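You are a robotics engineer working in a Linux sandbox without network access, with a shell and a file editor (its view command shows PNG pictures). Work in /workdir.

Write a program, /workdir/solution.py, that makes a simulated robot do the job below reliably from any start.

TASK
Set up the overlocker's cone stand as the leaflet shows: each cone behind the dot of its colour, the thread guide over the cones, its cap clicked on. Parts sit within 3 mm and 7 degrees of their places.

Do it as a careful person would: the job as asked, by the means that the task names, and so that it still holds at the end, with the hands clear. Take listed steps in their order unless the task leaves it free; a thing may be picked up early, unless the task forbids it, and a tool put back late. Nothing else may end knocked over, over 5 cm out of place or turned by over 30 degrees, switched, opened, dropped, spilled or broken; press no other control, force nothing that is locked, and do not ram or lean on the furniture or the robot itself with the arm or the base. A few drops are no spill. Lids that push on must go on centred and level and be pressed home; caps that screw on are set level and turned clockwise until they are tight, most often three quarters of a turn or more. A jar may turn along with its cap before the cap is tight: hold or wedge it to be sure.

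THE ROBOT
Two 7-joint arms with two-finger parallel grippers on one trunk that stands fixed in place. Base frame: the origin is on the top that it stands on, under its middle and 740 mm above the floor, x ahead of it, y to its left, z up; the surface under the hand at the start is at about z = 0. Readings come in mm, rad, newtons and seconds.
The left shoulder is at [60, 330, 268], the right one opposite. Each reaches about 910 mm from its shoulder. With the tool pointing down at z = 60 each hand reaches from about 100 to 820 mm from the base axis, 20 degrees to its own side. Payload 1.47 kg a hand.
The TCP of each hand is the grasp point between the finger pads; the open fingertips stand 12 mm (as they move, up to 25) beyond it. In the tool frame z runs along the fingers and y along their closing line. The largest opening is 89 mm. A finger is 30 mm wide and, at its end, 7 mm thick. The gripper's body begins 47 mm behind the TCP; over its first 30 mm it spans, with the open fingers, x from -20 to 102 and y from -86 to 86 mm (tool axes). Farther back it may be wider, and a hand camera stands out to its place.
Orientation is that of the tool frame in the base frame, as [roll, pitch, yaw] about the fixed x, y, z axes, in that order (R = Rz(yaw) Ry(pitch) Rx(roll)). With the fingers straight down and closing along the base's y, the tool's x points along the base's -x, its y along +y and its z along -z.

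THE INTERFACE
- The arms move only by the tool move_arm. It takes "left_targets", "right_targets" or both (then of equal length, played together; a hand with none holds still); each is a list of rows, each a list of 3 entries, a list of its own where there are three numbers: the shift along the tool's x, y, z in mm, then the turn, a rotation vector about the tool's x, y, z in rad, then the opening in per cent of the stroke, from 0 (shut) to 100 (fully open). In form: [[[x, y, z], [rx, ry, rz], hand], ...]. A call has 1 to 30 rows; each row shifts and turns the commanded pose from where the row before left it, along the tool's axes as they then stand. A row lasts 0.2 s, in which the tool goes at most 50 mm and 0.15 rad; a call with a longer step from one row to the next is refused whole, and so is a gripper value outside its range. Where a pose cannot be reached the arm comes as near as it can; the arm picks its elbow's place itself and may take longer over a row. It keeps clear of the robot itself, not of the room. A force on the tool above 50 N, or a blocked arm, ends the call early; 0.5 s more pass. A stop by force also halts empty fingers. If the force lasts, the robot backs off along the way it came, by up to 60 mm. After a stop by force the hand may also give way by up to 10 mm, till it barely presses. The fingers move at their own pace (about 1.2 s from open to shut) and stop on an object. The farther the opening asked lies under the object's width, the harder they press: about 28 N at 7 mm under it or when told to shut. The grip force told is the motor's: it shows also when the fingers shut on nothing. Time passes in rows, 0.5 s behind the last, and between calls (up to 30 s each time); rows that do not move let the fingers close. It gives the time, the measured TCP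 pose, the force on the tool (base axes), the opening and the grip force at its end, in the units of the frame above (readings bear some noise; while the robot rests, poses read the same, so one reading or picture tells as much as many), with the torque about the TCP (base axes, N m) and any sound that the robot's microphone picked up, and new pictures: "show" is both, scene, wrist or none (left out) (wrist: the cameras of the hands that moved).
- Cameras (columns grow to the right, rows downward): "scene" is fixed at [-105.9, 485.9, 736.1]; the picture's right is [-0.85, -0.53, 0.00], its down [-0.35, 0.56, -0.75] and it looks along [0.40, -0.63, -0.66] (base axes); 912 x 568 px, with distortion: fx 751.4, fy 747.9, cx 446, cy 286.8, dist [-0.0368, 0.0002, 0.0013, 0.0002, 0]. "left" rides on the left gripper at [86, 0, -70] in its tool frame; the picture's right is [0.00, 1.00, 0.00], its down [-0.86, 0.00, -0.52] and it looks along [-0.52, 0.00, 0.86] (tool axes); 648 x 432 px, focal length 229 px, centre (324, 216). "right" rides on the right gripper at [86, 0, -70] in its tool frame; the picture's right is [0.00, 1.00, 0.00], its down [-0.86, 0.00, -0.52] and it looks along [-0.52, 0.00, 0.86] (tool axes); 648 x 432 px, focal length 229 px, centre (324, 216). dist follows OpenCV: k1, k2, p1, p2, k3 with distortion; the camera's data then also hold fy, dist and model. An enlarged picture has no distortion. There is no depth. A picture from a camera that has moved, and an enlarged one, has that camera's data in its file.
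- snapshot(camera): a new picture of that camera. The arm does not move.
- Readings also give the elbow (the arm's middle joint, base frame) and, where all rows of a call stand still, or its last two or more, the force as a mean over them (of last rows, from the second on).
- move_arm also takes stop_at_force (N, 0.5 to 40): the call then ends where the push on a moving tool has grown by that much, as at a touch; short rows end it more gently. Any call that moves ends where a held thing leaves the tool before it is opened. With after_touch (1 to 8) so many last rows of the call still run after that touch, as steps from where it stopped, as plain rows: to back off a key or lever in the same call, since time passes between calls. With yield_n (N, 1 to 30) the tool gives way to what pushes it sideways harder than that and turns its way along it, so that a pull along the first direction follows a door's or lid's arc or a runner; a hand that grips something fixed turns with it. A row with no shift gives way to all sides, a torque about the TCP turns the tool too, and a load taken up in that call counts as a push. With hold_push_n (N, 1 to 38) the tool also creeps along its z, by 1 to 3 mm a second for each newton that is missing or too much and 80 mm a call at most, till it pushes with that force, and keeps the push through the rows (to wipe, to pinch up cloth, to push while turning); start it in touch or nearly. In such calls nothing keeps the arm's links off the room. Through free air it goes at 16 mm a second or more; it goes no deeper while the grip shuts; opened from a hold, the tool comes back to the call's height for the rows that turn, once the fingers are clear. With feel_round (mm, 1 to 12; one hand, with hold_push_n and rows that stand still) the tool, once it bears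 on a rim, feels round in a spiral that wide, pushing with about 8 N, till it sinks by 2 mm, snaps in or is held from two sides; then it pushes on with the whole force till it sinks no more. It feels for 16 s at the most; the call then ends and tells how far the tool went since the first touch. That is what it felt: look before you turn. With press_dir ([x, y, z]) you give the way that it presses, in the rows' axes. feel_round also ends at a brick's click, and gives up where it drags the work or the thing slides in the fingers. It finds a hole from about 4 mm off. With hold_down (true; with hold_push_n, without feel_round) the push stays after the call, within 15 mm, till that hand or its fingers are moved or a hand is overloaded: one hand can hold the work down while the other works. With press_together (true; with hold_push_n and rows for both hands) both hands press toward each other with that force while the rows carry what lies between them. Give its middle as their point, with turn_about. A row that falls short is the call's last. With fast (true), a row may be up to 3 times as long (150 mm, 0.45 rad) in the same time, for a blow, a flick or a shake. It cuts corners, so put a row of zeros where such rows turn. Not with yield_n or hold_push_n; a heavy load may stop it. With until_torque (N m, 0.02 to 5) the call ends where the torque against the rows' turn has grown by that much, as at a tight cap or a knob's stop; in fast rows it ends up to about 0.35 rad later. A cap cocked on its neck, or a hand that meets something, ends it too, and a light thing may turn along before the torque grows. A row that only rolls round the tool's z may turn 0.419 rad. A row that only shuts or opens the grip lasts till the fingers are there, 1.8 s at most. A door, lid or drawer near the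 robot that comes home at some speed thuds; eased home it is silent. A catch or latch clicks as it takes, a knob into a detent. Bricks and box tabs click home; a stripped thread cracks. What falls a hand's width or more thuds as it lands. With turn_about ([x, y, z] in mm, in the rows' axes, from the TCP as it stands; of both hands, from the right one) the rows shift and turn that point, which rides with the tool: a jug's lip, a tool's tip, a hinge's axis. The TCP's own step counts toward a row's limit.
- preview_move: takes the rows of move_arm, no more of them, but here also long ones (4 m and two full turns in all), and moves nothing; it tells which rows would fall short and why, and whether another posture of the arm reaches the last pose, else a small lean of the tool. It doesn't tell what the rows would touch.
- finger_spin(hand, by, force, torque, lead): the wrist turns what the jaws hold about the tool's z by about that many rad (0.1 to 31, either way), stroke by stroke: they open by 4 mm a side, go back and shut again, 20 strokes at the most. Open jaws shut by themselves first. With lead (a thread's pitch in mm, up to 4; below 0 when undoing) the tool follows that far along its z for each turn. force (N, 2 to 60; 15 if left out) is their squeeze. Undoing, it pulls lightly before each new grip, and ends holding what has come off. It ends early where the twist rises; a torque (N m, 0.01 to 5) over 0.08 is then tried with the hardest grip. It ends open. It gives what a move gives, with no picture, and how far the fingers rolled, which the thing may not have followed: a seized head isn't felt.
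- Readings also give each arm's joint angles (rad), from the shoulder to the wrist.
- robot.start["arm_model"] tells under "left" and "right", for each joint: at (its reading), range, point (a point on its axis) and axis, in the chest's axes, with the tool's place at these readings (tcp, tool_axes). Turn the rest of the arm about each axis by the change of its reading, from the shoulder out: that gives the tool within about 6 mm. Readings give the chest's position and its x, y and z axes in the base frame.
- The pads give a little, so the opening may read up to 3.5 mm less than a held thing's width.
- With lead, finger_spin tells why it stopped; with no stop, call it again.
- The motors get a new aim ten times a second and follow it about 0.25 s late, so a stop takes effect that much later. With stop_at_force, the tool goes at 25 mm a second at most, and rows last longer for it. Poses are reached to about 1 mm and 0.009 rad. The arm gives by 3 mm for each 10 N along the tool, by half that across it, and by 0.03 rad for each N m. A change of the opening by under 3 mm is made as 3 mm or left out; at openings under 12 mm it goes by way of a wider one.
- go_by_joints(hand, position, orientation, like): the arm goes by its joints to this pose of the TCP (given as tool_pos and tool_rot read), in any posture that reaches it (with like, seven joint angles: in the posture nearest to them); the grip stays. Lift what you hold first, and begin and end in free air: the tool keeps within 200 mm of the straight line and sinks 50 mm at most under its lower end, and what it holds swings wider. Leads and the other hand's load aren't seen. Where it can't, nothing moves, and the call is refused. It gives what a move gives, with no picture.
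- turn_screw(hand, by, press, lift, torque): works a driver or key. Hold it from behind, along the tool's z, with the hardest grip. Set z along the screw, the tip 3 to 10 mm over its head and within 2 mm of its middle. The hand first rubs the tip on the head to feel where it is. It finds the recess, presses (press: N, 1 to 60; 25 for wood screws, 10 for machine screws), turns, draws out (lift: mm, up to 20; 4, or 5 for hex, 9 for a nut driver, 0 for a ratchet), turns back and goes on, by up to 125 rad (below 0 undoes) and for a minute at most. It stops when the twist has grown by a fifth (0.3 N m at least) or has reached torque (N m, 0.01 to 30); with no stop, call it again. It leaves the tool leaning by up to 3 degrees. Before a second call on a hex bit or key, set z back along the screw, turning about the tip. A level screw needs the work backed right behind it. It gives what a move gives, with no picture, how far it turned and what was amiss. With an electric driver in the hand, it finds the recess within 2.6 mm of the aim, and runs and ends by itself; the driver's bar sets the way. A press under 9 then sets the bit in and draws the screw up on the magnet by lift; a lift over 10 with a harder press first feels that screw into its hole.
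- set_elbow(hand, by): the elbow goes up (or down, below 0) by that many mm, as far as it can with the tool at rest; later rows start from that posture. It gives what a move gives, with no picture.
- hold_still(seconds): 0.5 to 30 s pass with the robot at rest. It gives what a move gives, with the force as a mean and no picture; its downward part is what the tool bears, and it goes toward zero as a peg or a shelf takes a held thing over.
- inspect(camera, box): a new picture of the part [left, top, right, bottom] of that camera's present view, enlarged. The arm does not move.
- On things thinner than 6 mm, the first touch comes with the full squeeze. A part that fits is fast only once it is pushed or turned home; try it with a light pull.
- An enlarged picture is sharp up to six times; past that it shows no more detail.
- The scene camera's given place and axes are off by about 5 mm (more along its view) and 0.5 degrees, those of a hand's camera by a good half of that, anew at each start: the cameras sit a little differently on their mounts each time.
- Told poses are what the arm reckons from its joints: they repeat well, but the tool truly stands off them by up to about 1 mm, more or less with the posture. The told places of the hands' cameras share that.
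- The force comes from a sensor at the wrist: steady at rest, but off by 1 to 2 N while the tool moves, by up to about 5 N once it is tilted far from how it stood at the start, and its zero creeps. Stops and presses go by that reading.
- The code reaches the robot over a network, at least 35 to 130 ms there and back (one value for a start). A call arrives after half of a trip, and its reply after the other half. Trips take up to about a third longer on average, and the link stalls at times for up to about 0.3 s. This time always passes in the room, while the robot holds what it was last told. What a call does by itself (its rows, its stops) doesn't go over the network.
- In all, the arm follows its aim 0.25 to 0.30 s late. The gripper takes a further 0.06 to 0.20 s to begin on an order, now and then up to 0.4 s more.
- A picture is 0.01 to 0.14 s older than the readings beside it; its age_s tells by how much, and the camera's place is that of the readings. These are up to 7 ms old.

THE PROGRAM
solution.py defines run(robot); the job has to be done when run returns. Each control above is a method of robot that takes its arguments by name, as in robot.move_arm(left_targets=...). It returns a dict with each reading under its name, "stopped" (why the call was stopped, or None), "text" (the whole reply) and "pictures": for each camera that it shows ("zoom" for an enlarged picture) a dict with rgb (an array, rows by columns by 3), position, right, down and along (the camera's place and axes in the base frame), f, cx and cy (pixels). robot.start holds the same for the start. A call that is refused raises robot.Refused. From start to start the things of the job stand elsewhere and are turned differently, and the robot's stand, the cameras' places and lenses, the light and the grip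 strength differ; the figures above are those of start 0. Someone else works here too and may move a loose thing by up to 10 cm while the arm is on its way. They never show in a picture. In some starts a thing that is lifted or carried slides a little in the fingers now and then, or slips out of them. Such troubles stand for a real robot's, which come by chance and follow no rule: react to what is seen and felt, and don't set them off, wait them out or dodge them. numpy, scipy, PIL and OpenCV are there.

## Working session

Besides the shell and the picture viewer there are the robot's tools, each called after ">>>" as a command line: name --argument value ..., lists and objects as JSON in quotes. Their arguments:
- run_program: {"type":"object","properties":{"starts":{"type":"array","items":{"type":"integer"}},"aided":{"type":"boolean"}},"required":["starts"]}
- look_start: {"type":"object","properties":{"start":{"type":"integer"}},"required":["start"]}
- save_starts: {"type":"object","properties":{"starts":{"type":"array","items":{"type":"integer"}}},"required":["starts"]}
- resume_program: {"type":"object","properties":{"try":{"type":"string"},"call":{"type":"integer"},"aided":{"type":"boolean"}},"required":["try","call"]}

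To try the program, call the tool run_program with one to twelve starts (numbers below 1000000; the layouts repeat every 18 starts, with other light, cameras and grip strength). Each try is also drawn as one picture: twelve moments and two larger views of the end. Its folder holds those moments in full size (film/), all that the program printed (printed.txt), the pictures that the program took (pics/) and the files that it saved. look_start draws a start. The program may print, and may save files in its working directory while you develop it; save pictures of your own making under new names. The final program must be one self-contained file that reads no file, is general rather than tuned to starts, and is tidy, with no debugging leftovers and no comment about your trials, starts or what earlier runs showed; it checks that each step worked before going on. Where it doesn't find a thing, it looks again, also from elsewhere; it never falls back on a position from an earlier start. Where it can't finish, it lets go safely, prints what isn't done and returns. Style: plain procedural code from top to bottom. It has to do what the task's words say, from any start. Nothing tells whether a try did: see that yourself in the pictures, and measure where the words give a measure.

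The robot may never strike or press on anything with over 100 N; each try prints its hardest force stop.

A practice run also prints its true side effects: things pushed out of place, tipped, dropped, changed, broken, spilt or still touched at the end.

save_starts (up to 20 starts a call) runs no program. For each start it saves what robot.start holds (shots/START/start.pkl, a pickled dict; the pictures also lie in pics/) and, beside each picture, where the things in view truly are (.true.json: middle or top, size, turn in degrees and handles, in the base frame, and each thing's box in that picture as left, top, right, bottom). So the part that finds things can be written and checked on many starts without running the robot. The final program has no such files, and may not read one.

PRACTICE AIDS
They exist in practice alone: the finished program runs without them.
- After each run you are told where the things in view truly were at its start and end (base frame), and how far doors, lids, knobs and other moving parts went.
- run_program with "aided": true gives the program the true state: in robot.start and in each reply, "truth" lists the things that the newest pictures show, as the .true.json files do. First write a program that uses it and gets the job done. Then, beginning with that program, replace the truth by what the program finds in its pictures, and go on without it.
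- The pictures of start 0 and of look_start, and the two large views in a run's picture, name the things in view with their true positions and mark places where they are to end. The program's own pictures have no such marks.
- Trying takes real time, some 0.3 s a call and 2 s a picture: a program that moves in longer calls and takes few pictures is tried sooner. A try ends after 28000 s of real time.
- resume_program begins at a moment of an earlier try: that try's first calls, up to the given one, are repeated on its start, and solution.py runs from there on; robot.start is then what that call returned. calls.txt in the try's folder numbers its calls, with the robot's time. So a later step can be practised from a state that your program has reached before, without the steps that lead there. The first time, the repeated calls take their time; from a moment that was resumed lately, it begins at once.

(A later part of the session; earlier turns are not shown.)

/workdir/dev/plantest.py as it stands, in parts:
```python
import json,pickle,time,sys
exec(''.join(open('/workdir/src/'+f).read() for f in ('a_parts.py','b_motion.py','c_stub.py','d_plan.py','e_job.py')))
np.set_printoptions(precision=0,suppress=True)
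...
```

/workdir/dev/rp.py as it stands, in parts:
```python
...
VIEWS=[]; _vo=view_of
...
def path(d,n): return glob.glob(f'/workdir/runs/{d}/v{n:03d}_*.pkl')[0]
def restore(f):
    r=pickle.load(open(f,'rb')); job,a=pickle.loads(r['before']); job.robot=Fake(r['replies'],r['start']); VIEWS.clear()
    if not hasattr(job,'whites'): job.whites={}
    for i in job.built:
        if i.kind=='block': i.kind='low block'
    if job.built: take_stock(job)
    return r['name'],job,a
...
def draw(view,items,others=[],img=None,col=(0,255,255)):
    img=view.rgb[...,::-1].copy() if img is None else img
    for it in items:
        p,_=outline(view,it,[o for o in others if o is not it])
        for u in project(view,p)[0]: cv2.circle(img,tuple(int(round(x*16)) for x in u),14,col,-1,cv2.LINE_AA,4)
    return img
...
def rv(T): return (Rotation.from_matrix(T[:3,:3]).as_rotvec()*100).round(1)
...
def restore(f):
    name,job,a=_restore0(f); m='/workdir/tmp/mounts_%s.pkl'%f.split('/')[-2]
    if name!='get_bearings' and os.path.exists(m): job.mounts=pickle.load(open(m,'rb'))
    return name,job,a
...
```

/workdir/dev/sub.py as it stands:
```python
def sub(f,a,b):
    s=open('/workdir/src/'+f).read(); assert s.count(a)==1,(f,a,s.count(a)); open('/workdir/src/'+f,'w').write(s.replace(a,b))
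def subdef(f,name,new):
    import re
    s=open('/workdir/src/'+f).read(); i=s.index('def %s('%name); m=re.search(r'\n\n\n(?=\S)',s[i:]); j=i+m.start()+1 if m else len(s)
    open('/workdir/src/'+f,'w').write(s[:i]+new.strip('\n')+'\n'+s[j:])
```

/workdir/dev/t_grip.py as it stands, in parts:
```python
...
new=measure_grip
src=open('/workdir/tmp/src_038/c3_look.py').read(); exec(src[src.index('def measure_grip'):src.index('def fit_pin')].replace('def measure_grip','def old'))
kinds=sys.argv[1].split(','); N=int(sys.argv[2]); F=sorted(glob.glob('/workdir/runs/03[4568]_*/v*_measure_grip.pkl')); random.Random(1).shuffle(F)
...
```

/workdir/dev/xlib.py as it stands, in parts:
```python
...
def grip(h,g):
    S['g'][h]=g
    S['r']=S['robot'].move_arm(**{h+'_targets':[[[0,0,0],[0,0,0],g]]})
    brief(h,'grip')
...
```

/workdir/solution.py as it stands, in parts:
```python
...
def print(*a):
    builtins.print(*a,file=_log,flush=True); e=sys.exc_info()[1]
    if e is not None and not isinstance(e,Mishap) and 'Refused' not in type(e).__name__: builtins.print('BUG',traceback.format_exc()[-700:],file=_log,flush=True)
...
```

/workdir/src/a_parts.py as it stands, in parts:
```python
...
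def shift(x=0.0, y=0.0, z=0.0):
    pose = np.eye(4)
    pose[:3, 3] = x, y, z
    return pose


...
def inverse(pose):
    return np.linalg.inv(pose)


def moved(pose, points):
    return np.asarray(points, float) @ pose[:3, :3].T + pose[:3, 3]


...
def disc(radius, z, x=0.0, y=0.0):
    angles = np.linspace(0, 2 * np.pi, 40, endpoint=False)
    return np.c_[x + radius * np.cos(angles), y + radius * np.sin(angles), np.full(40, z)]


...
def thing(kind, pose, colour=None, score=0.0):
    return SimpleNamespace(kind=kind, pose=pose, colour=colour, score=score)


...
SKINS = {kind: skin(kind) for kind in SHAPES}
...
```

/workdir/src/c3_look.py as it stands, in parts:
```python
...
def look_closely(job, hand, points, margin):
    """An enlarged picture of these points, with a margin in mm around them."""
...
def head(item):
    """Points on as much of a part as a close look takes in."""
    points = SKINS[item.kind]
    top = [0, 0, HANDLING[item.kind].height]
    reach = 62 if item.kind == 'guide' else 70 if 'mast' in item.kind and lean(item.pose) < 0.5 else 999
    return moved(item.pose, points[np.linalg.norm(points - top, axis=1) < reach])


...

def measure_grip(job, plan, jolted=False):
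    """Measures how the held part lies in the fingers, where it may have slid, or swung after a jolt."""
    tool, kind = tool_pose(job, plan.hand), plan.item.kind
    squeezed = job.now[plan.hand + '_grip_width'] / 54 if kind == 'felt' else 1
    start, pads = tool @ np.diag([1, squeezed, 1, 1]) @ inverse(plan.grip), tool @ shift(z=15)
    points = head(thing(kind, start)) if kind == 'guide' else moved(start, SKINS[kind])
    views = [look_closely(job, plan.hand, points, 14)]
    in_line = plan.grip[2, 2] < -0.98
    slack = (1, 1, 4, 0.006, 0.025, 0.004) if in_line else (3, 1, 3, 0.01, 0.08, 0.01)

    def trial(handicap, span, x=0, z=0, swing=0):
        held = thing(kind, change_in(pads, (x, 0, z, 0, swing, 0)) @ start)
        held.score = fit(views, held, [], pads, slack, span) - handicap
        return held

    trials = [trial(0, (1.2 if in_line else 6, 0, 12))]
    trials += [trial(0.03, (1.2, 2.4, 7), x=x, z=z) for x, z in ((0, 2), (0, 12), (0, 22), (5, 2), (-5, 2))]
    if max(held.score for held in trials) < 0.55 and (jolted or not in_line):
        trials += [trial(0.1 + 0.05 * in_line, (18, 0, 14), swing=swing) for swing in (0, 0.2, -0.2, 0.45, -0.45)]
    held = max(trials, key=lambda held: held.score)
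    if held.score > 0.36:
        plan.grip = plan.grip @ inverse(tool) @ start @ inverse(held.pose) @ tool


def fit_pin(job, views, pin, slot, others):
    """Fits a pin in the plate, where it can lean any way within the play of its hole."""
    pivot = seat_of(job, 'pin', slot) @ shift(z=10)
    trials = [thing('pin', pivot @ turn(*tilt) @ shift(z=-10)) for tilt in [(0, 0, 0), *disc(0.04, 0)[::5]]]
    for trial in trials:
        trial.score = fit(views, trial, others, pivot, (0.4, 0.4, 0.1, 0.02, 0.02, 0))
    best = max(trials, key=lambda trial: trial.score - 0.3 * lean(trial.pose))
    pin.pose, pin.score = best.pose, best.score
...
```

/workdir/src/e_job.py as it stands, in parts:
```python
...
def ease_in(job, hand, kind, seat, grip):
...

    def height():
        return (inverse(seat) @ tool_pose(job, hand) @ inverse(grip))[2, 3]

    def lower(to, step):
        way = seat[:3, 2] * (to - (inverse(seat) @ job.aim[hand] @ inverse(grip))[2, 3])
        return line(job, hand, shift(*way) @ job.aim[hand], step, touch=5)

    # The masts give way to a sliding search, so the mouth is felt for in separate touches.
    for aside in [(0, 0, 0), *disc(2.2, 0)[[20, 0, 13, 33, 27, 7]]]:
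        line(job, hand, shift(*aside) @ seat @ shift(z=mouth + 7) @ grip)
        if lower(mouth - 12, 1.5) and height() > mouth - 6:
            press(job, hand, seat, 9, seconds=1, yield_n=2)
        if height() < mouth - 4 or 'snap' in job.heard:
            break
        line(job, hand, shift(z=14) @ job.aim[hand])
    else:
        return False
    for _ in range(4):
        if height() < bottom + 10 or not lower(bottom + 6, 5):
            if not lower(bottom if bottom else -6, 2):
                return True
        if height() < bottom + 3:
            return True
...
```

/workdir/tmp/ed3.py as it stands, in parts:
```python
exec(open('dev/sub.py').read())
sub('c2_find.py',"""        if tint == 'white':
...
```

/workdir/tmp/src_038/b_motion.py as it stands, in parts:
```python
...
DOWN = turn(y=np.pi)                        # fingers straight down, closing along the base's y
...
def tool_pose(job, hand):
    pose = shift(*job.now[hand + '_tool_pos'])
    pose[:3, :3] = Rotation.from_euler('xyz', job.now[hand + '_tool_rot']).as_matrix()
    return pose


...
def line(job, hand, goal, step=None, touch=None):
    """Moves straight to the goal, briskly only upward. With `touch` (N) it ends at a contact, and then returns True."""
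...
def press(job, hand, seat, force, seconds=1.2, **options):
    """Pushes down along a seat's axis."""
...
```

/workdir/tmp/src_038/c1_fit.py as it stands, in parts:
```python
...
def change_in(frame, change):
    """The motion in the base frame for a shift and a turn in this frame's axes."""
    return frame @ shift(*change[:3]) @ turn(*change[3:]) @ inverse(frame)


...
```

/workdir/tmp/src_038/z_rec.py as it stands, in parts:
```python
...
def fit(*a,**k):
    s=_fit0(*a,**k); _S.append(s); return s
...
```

View /workdir/tmp/m.png

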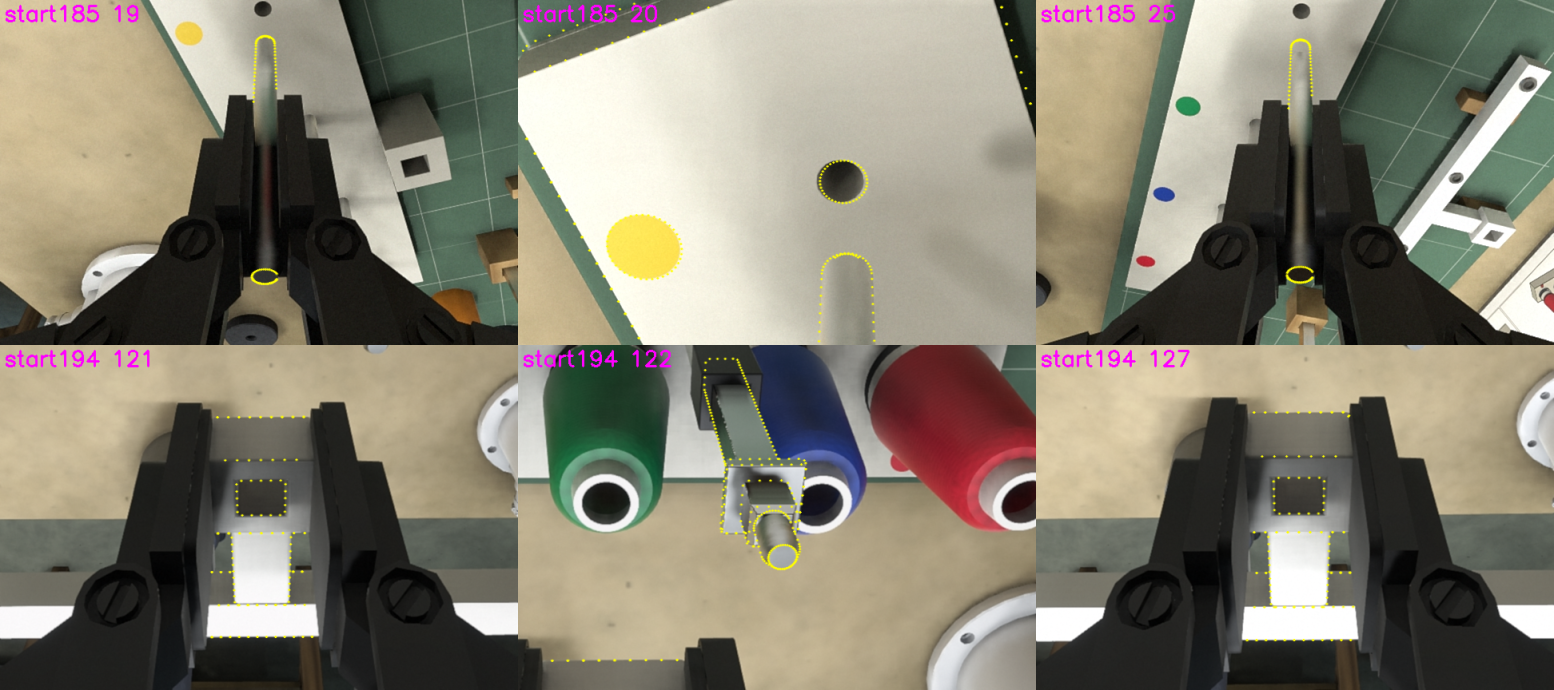

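```bash
cd /workdir; grep -v REFUSED runs/039_start185/log.txt | sed -n '/== pin 3/,/== felt/p' | grep 'touch\|v02\| J ' | cut -c1-110 | sed 's/stopped.*//' ; sed -n 1,3p runs/039_start185/calls.txt; grep -n '^ *15[5-9]' runs/039_start185/calls.txt | cut -c1-400;  grep 'sits.*pin\|measure_seat' runs/039_start185/log.txt | head -7
```

```text
   #141 239s r J [233.9 171.9 253.4] F [ 0.1 -0.1 -0.6] w 29.5 0.0  [ 1.2  0.2  0.   1.7 -0.   1.2  0. ]  
   #153 254s r J [258.5 -86.2 309.3] F [ 0.3 -0.2 -0.8] w 7.9 27.9  [ 0.9 -0.6  0.   2.3  0.   1.4 -0.3]  
  v020 measure_seat [0s] d [-0.2  0.4 -0. ] r [-0.  0. -0.] s['0.70']
   #158 261s r m [259.1 -85.5 111.3] F [ 0.  -0.2 -0.3] w 7.9 27.6 [5]  
   #162 266s r m [255.5 -85.2 111.1] F [0.2 0.  0. ] w 7.9 28.5 [5]  
   #166 272s r m [260.1 -84.9 110.9] F [ 0.3 -0.1 -0.2] w 7.9 28.2 [5]  
   #170 278s r m [257.8 -83.2 110.8] F [0.3 0.3 0.1] w 7.9 28.0 [5]  
   #174 284s r m [259.6 -86.  111. ] F [ 0.3 -0.2  0.1] w 7.9 27.9 [5]  
   #178 290s r m [258.  -87.  110.8] F [0.2 0.  0.1] w 7.9 27.8 [5]  
   #182 296s r m [259.5 -82.3 110.5] F [ 0.7  0.2 -0.1] w 7.9 27.7 [5]  
  v021 measure_grip [0s] d [ 6.2 -0.2  3.5] r [0. 1. 0.] s0.39
  v022 measure_seat [0s] d [ 0.1 -0.2 -0. ] r [-0.  0. -0.] s['0.69']
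   #190 305s r m [260.5 -79.  100.7] F [ 0.8  0.7 -0.6] w 7.9 27.6 [5]  
   #191 306s r m [260.5 -79.  100.5] F [ 0.5  0.  -0.4] w 7.9 28.4 [5]  
   #193 309s r m [260.8 -78.3  99.5] F [ 0.9  0.4 -0.1] w 7.9 27.9 [5]  
   #195 312s r m [260.7 -78.9  98.8] F [1.  0.2 0.3] w 7.9 27.2 [5]  
   #197 314s r m [260.6 -79.6  97.6] F [ 1.1 -0.1  0.3] w 7.9 28.0 [5]  
   #202 320s r J [256.1 -79.7 306.4] F [ 0.5  0.  -0.8] w 7.9 28.1  [ 0.9 -0.6  0.   2.3  0.   1.4 -1. ]  
  v023 measure_grip [0s] d [-7.  -0.1 -5. ] r [-0.1 -1.5  0. ] s0.49
  v024 measure_seat [0s] d [-0.5  0.5 -0. ] r [0. 0. 0.] s['0.77']
   #207 327s r m [258.7 -85.5 111.1] F [0.4 0.  0.2] w 7.9 28.1 [5]  
   #211 332s r m [255.  -85.8 110.9] F [ 0.4 -0.2  0.3] w 7.9 27.7 [5]  
   #215 338s r m [260.4 -85.2 110.9] F [ 0.4 -0.1  0.4] w 7.9 27.7 [5]  
   #219 344s r m [256.6 -83.4 110.7] F [ 0.5 -0.3  0.2] w 7.9 27.5 [5]  
   #223 351s r m [259.3 -86.9 110.9] F [ 0.3 -0.2  0.3] w 7.9 27.8 [5]  
   #227 356s r m [256.8 -86.9 110.9] F [ 0.4 -0.3  0.2] w 7.9 27.8 [5]  
   #231 362s r m [259.  -83.7 111. ] F [ 0.4 -0.2  0.2] w 7.9 28.0 [5]  
  v025 measure_grip [0s] d [-1.   0.2  1. ] r [-0.1  2.9  0. ] s0.48
  v026 measure_seat [0s] d [ 0.1 -0.1 -0. ] r [-0. -0.  0.] s['0.78']
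   #239 371s r m [258.3 -86.  110.7] F [ 0.2 -0.1  0.3] w 7.9 28.0 [5]  
   #243 377s r m [256.2 -86.1 110.8] F [0.4 0.  0.3] w 7.9 27.6 [5]  
   #247 382s r m [260.3 -86.  111. ] F [ 0.4 -0.2  0.1] w 7.9 27.2 [5]  
   #251 388s r m [257.4 -83.5 110.4] F [ 0.5  0.9 -0.5] w 7.9 27.8 [5]  
   #253 392s r m [257.  -82.9  92.8] F [0.6 0.1 0.5] w 7.9 27.8 [5]  
  v027 sits [0s] pin(257,-85,64) s0.64 d [-0.3 -0.1 -0. ] r [-0.9 -0.4 -0. ] True
1 4.0 s go_by_joints
2 6.6 s go_by_joints
3 9.0 s go_by_joints
155:155 258.5 s move_arm
156:156 260.8 s move_arm
157:157 262.5 s move_arm
158:158 263.4 s move_arm
159:159 264.2 s move_arm
  v005 measure_seat [0s] d [-0.5 -0.5 -0. ] r [ 0. -0. -0.] s['0.77']
  v006 sits [0s] pin(257,-314,63) s0.70 d [ 0.2  0.1 -0. ] r [ 0.4 -0.9  0. ] True
  v010 measure_seat [0s] d [ 0.   0.6 -0. ] r [-0.  0.  0.] s['0.80']
  v011 sits [0s] pin(257,-237,63) s0.60 d [ 0.  0. -0.] r [-0.4  0.  -0. ] True
  v015 measure_seat [0s] d [ 1.1 -0.1 -0. ] r [ 0.  -0.  -0.1] s['0.77']
  v016 sits [0s] pin(258,-161,64) s0.70 d [-0.   0.1 -0. ] r [-0.8 -0.1  0. ] True
  v020 measure_seat [0s] d [-0.2  0.4 -0. ] r [-0.  0. -0.] s['0.70']
```

```bash
cd /workdir; for r in 025 027 029 030 031 032 033 034 035; do echo -n "$r: "; cat runs/${r}_*/log.txt | grep 'does not go into' | sed 's/ [0-9]:.*//' | sort | uniq -c | tr '\n' ' '; echo; done; cat > tmp/b.py <<'E'
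import glob,re
for d in sorted(glob.glob('runs/03[0-5]_*')):
    for part in open(d+'/log.txt').read().split('\n== ')[1:]:
        if part.startswith(('pin','thick')):
            L=[l for l in part.split('\n') if re.search(r'\[\d+, \d+\]',l) and 'feel' in l or 'felt round' in l or 'first touch' in l]
            if L: print(d[5:],part[:8],len(L),[re.sub(r'.*?\] F.*?\] w .*? \[','[',l)[:150] for l in L[:2]])
E
python3 tmp/b.py | head -30; grep -n -A28 '^def ease_in' runs/035_start166/solution.py | head -40
```

```text
025:       3 cap       1 thin mast 
027:       3 cap       1 thick mast      10 thin mast 
029: 
030:      36 cap 
031: 
032:       8 holder 
033:       2 holder      28 pin       2 thick mast 
034:       1 pin 
035:       2 cap 
030_start108 pin 0 re 1 ["[9, 4]  stopped in row 6 (right hand): it sank and bears again, or is held from two sides; the com {'the right tool went since the first touch': [-3.0"]
030_start108 thick ma 1 ["[9, 4]   {'the right tool went since the first touch': [-0.4, 0.5, -1.1]}"]
030_start109 pin 2 re 1 ["[9, 4]   {'the left tool went since the first touch': [-1.3, 0.7, -1.1]}"]
030_start111 pin 2 re 1 ["[9, 4]  stopped in row 6 (right hand): it sank and bears again, or is held from two sides; the com {'the right tool went since the first touch': [-2.2"]
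030_start111 pin 3 re 1 ["[9, 4]   {'the right tool went since the first touch': [-0.7, 0.1, -0.9]}"]
030_start113 pin 1 re 2 ["[9, 4]   {'the right tool went since the first touch': [0.0, -0.3, -1.4]}", "[9, 4]  stopped in row 6 (right hand): it sank and bears again, or is held from two sides; the com {'the right tool went since the first touch': [-1.3"]
030_start113 pin 2 re 1 ["[9, 4]  stopped in row 6 (right hand): it sank and bears again, or is held from two sides; the com {'the right tool went since the first touch': [-2.3"]
030_start117 pin 1 re 1 ["[9, 4]  stopped in row 6 (right hand): it sank and bears again, or is held from two sides; the com {'the right tool went since the first touch': [0.4,"]
030_start120 pin 1 re 1 ["[9, 4]   {'the left tool went since the first touch': [0.0, 0.3, -1.3]}"]
030_start120 pin 2 re 1 ["[9, 4]  stopped in row 6 (right hand): it sank and bears again, or is held from two sides; the com {'the right tool went since the first touch': [-2.3"]
030_start120 pin 3 re 1 ["[9, 4]   {'the right tool went since the first touch': [-0.8, 1.7, -1.3]}"]
030_start125 pin 2 re 1 ["[9, 4]   {'the right tool went since the first touch': [0.0, -2.4, -1.2]}"]
031_start127 pin 0 re 1 ["[9, 4]  stopped in row 6 (right hand): it sank and bears again, or is held from two sides; the com {'the right tool went since the first touch': [-4.0"]
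031_start134 pin 2 re 1 ["[9, 4]  stopped in row 6 (right hand): it sank and bears again, or is held from two sides; the com {'the right tool went since the first touch': [-2.1"]
031_start139 pin 2 re 1 ["[9, 4]  stopped in row 6 (left hand): it sank and bears again, or is held from two sides; the comm {'the left tool went since the first touch': [-1.6,"]
031_start141 pin 1 re 1 ["[9, 4]   {'the right tool went since the first touch': [4.6, -1.1, -4.0]}"]
032_start142 pin 1 re 1 ["[9, 4]   {'the right tool went since the first touch': [-0.5, 1.0, -1.5]}"]
032_start143 pin 2 re 1 ["[9, 4]   {'the right tool went since the first touch': [-2.5, 1.4, -1.5]}"]
032_start145 pin 0 re 1 ["[9, 4]  stopped in row 6 (right hand): it sank and bears again, or is held from two sides; the com {'the right tool went since the first touch': [-2.5"]
032_start145 pin 1 re 1 ["[9, 4]  stopped in row 6 (right hand): it sank and bears again, or is held from two sides; the com {'the right tool went since the first touch': [0.2,"]
032_start146 pin 0 re 1 ["[9, 4]   {'the right tool went since the first touch': [-1.2, -0.4, -1.4]}"]
032_start148 pin 3 re 1 ["[9, 4]  stopped in row 6 (right hand): it sank and bears again, or is held from two sides; the com {'the right tool went since the first touch': [-2.6"]
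033_start150 pin 0 re 1 ["[9, 4]   {'the right tool went since the first touch': [2.0, 1.3, -1.3]}"]
033_start151 pin 2 re 23 ["[9, 4]  stopped in row 6 (right hand): it sank and bears again, or is held from two sides; the com {'the right tool went since the first touch': [-4.2", "[9, 4]   {'the right tool went since the first touch': [0.6, -0.7, 0.1], 'stops so far': '1, the hardest at 52 N'}"]
033_start152 thick ma 6 ["[9, 4]   {'the right tool went since the first touch': [0.0, 0.2, -0.9]}", "[9, 4]  stopped in row 6 (right hand): it sank and bears again, or is held from two sides; the com {'the right tool went since the first touch': [-3.7"]
033_start153 pin 3 re 1 ["[9, 4]  stopped in row 6 (right hand): it sank and bears again, or is held from two sides; the com {'the right tool went since the first touch': [-1.9"]
033_start155 pin 0 re 1 ["[9, 4]  stopped in row 6 (left hand): it sank and bears again, or is held from two sides; the comm {'the left tool went since the first touch': [-2.8,"]
033_start155 pin 1 re 7 ["[9, 4]   {'the left tool went since the first touch': [1.1, 3.0, -1.0]}", "[9, 4]   {'the left tool went since the first touch': [-0.6, -0.1, -2.6]}"]
033_start155 pin 2 re 2 ["[9, 4]   {'the right tool went since the first touch': [0.0, 0.5, -3.9]}", "[9, 4]   {'the right tool went since the first touch': [-0.1, -0.7, -4.1]}"]
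033_start156 pin 3 re 1 ["[9, 4]  stopped in row 6 (right hand): it sank and bears again, or is held from two sides; the com {'the right tool went since the first touch': [-2.9"]
1697:def ease_in(job, hand, kind, seat, grip):
1698-    """Lowers the held part into its seat by feel. Returns whether it went all the way."""
1699-    handling = HANDLING[kind]
1700-    mouth, bottom = handling.depth, handling.short
1701-
1702-    def height():
1703-        return (inverse(seat) @ tool_pose(job, hand) @ inverse(grip))[2, 3]
1704-
1705-    def lower(to, step):
1706-        way = seat[:3, 2] * (to - (inverse(seat) @ job.aim[hand] @ inverse(grip))[2, 3])
1707-        return line(job, hand, shift(*way) @ job.aim[hand], step, touch=5)
1708-
1709-    line(job, hand, seat @ shift(z=mouth + 7) @ grip)
1710-    if lower(mouth - 12, 1.5) and height() > mouth - 6:
1711-        press(job, hand, seat, 9, feel_round=4)
1712-        if height() > mouth - 4:
1713-            return False
1714-    for _ in range(4):
1715-        if height() < bottom + 10 or not lower(bottom + 6, 5):
1716-            if not lower(bottom if bottom else -6, 2):
1717-                return True
1718-        if height() < bottom + 3:
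1719-            return True
1720-        press(job, hand, seat, 10, seconds=0.8, yield_n=2)
1721-    return height() < bottom + 3
1722-
1723-
1724-def click_on(job, hand, seat):
1725-    """Presses the held cap till it snaps. Returns whether it did."""
```

```bash
cd /workdir; export OMP_NUM_THREADS=1 OPENBLAS_NUM_THREADS=1; rm -rf tmp/src_039; cp -r src tmp/src_039; cat > tmp/e.py <<'E'
exec(open('dev/sub.py').read())
subdef('c3_look.py','measure_grip','''def measure_grip(job, plan, jolted=False):
    """Measures how the held part lies in the fingers.

    One picture tells little along its line of sight, so the part is taken to have slid outward,
    or to have been gripped off its middle, or to have swung after a jolt, but not all at once.
    """
    tool, kind = tool_pose(job, plan.hand), plan.item.kind
    squeezed = job.now[plan.hand + '_grip_width'] / 54 if kind == 'felt' else 1
    start, pads = tool @ np.diag([1, squeezed, 1, 1]) @ inverse(plan.grip), tool @ shift(z=15)
    points = head(thing(kind, start)) if kind == 'guide' else moved(start, SKINS[kind])
    views = [look_closely(job, plan.hand, points, 14)]

    def trial(handicap, change, slack, span):
        held = thing(kind, change_in(pads, change) @ start)
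        held.score = fit(views, held, [], pads, slack, span) - handicap
        return held

    in_line = plan.grip[2, 2] < -0.98
    tight, loose = (0.006, 0.025, 0.004), (3, 1, 3, 0.01, 0.08, 0.01)
    trials = [trial(0.002 * z, (0, 0, z, 0, 0, 0), (0.4, 1, 4, *tight), (0, 2.4, 7)) for z in (0, 11, 22)]
    trials += [trial(0.05, (x, 0, 1, 0, 0, 0), (3, 1, 0.3, *tight), (2.4, 2.4, 0)) for x in (-5, 0, 5)]
    if jolted or not in_line:
        trials += [trial(0.04, (0, 0, 0, 0, swing, 0), (0.4, 1, 1, *tight), (0, 2.4, 2.4)) for swing in (-0.1, -0.05, 0.05, 0.1)]
    if not in_line:
        trials.append(trial(0, np.zeros(6), loose, (6, 0, 12)))
    if max(held.score for held in trials) < 0.55 and (jolted or not in_line):
        trials += [trial(0.1 + 0.05 * in_line, (0, 0, 0, 0, swing, 0), loose, (18, 0, 14)) for swing in (0, 0.2, -0.2, 0.45, -0.45)]
    held = max(trials, key=lambda held: held.score)
    if held.score > 0.36:
        plan.grip = plan.grip @ inverse(tool) @ start @ inverse(held.pose) @ tool
''')
sub('e_job.py',"""    # The masts give way to a sliding search, so the mouth is felt for in separate touches.
    for aside in [(0, 0, 0), *disc(2.2, 0)[[20, 0, 13, 33, 27, 7]]]:
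        line(job, hand, shift(*aside) @ seat @ shift(z=mouth + 7) @ grip)
        if lower(mouth - 12, 1.5) and height() > mouth - 6:
            press(job, hand, seat, 9, seconds=1, yield_n=2)
        if height() < mouth - 4 or 'snap' in job.heard:
            break
""","""    # A hole in the plate is found by sliding. What stands on the plate would give way, and is felt for in separate touches.
    is_firm = kind in ('pin', 'thick mast')
    for aside in [(0, 0, 0)] if is_firm else [(0, 0, 0), *disc(2.2, 0)[[20, 0, 13, 33, 27, 7]]]:
        line(job, hand, shift(*aside) @ seat @ shift(z=mouth + 7) @ grip)
        if lower(mouth - 12, 1.5) and height() > mouth - 8:
            press(job, hand, seat, 9, **{'feel_round': 4} if is_firm else {'yield_n': 2})
        if height() < max(mouth - 7, 0.64 * mouth) or 'snap' in job.heard:
            break
""")
E
python3 tmp/e.py; cat > tmp/a.py <<'E'
exec(open('dev/rp.py').read())
import re,collections
R=collections.defaultdict(list)
for d in sorted(glob.glob('runs/03[5689]_*')):
    for part in open(d+'/log.txt').read().split('\n== ')[1:]:
        kind=part.split(' real')[0][:-2]; m=re.search(r'v(\d+) measure_grip',part)
        if kind in('guide','cap') and m and 'INJ' not in part:
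            name,job,a=restore(path(d[5:],int(m.group(1)))); g=a[0].grip; measure_grip(job,*a); R[kind].append((inverse(a[0].grip)-inverse(g))[:3,3])
for k,v in R.items(): v=np.array(v); print(k,v.mean(axis=0),v.std(axis=0)); print(v[:,[0,2]].T)
for n in (21,23,25):
    name,job,a=restore(path('039_start185',n)); measure_grip(job,*a); print(inverse(a[0].grip)[:3,3],rv(DOWN@inverse(a[0].grip)))
E
python3 tmp/a.py; time python3 dev/t_grip.py 'pin,thick mast,thin mast' 16 n
```

```text
guide [-0.6  0.2  0.8] [0.8 0.4 0.6]
[[-0.   0.  -2.2 -2.4 -0.4 -1.9 -0.1 -0.2 -0.3  0.3 -0.3 -0.3 -1.7 -0.4  0.1 -1.8 -0.1 -0.1 -0.4 -0.4  0.1 -2.1 -0.2]
 [ 0.8 -0.2  1.1  1.3  0.6  1.2  1.   0.7  0.5 -0.4  1.7  1.8  1.5 -0.2  0.1  1.1  1.   0.9  1.5  1.1  0.3  1.1  1. ]]
cap [-0.8  0.3  0.9] [0.5 0.3 1.3]
[[-1.6 -0.8 -0.4 -0.9 -0.8 -0.3 -0.4 -0.6 -0.6 -0.9 -0.7 -0.7 -1.  -0.3 -3.3 -0.9 -0.4 -0.5 -1.  -1.  -0.8 -0.8 -0.8 -0.9 -0.9 -0.8 -0.6]
 [ 1.9 -0.3  1.3 -1.2  0.7  1.7  0.6 -1.1 -0.1  1.7  1.   0.5  0.6  1.4  3.8 -0.5  1.8  1.3 -1.3  0.8  2.3  0.3  4.   0.7  1.3  0.   0.6]]
[-8.6  0.1 82.2] [ -0.2 -12.7  -0. ]
[-7.6  0.5 86.2] [ 0.1 -1.4  0. ]
[-5.6  0.1 80.4] [-0.2 -9.1 -0. ]
036_start181/v019_measure_grip.pkl pin [-0.1  1.1  0.1]
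pin old  of 16
pin new 0: 0.4/0 x+: 1.4/3 x-: 0.5/2 z10: 0.4/0 z20: 0.4/0 y: 0.4/0 of 16
thick mast old  of 16
thick mast new 0: 0.2/0 x+: 0.3/2 x-: 0.3/0 z10: 0.2/0 z20: 0.3/2 y: 0.2/0 of 16
thin mast old  of 16
thin mast new 0: 0.3/0 x+: 1.4/1 x-: 0.4/1 z10: 0.3/0 z20: 0.3/0 y: 0.3/0 of 16
real	1m2.822s
user	1m1.100s
sys	0m1.675s
```

```bash
cd /workdir; export OMP_NUM_THREADS=1 OPENBLAS_NUM_THREADS=1; cat > tmp/a.py <<'E'
exec(open('dev/rp.py').read())
ims=[]; f0=fit; S=[]
def fit(*a): s=f0(*a); S.append(round(float(s),2)); return s
for n in (19,21,23,25):
    S.clear(); name,job,a=restore(path('039_start185',n)); g=a[0].grip; measure_grip(job,*a); plan=a[0]; print(n,inverse(g)[:3,3],inverse(plan.grip)[:3,3],S)
    held=thing('pin',tool_pose(job,plan.hand)@inverse(plan.grip)); V=VIEWS[0]
    im=draw(V,[held]); raw=V.rgb[...,::-1]
    ims.append(cv2.resize(np.hstack([raw[:380,290:370],im[:380,290:370]]),None,fx=2.3,fy=2.3,interpolation=cv2.INTER_CUBIC))
cv2.imwrite('tmp/m.png',np.hstack(ims))
E
python3 tmp/a.py
```

```text
19 [ 0.   0.  80.8] [-0.2 -0.1 80.9] [0.61, 0.4, 0.27, 0.63, 0.63, 0.28]
21 [-0.3 -0.1 81.1] [-8.6  0.1 82.2] [0.39, 0.39, 0.23, 0.3, 0.19, 0.45, 0.54, 0.24, 0.21, 0.26, 0.37, 0.46, 0.44, 0.5, 0.45]
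23 [-7.3  0.1 77.5] [-7.6  0.5 86.2] [0.34, 0.49, 0.27, 0.35, 0.31, 0.3, 0.31, 0.3, 0.35, 0.31, 0.37, 0.47, 0.47, 0.42, 0.4]
25 [ 0.9  0.1 82.5] [-5.6  0.1 80.4] [0.48, 0.3, 0.29, 0.48, 0.47, 0.28, 0.58, 0.51, 0.42, 0.44, 0.49, 0.54, 0.52, 0.48, 0.43]
```

View /workdir/tmp/m.png

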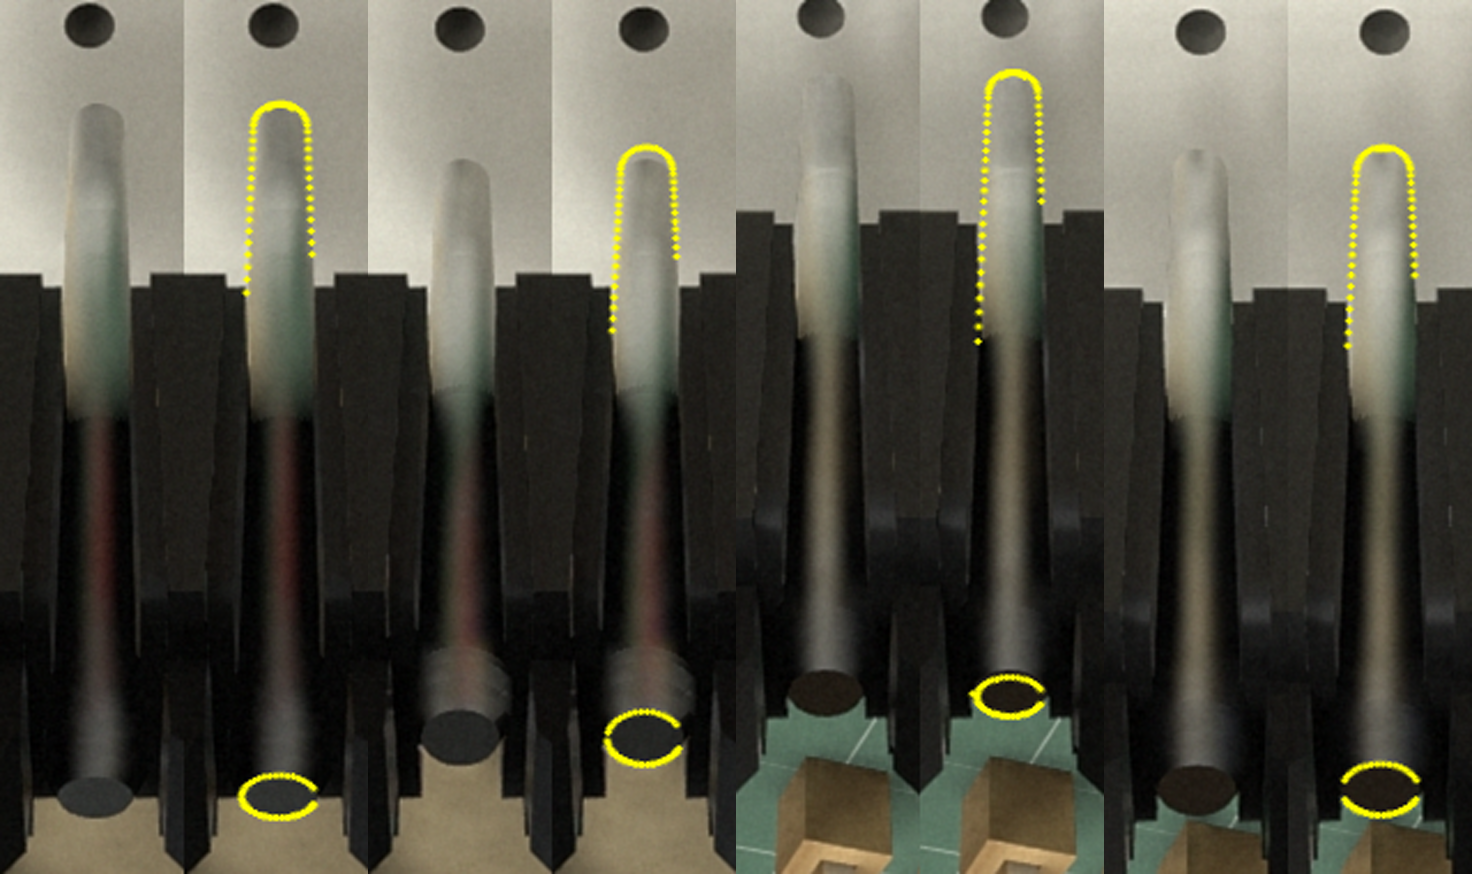

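```bash
cd /workdir && cat build.sh && ./build.sh dev && wc -l src/*.py solution.py && python3 -c "import ast;ast.parse(open('solution.py').read())"
```

```text
#!/bin/bash
cd /workdir/src
MAIN="a_parts.py b_motion.py c1_fit.py c2_find.py c3_look.py d_plan.py e_job.py"
case $1 in
 dev) cat $MAIN z_rec.py z_dev.py > ../solution.py; [ -n "$2" ] && echo "$2" >> ../solution.py;;
 final) cat $MAIN > ../solution.py;;
esac
python3 -m py_compile ../solution.py && wc -l ../solution.py
2137 ../solution.py
   210 src/a_parts.py
   231 src/b_motion.py
   187 src/c1_fit.py
   393 src/c2_find.py
   351 src/c3_look.py
   284 src/d_plan.py
   355 src/e_job.py
    80 src/z_dev.py
    46 src/z_rec.py
  2137 solution.py
  4274 total
```

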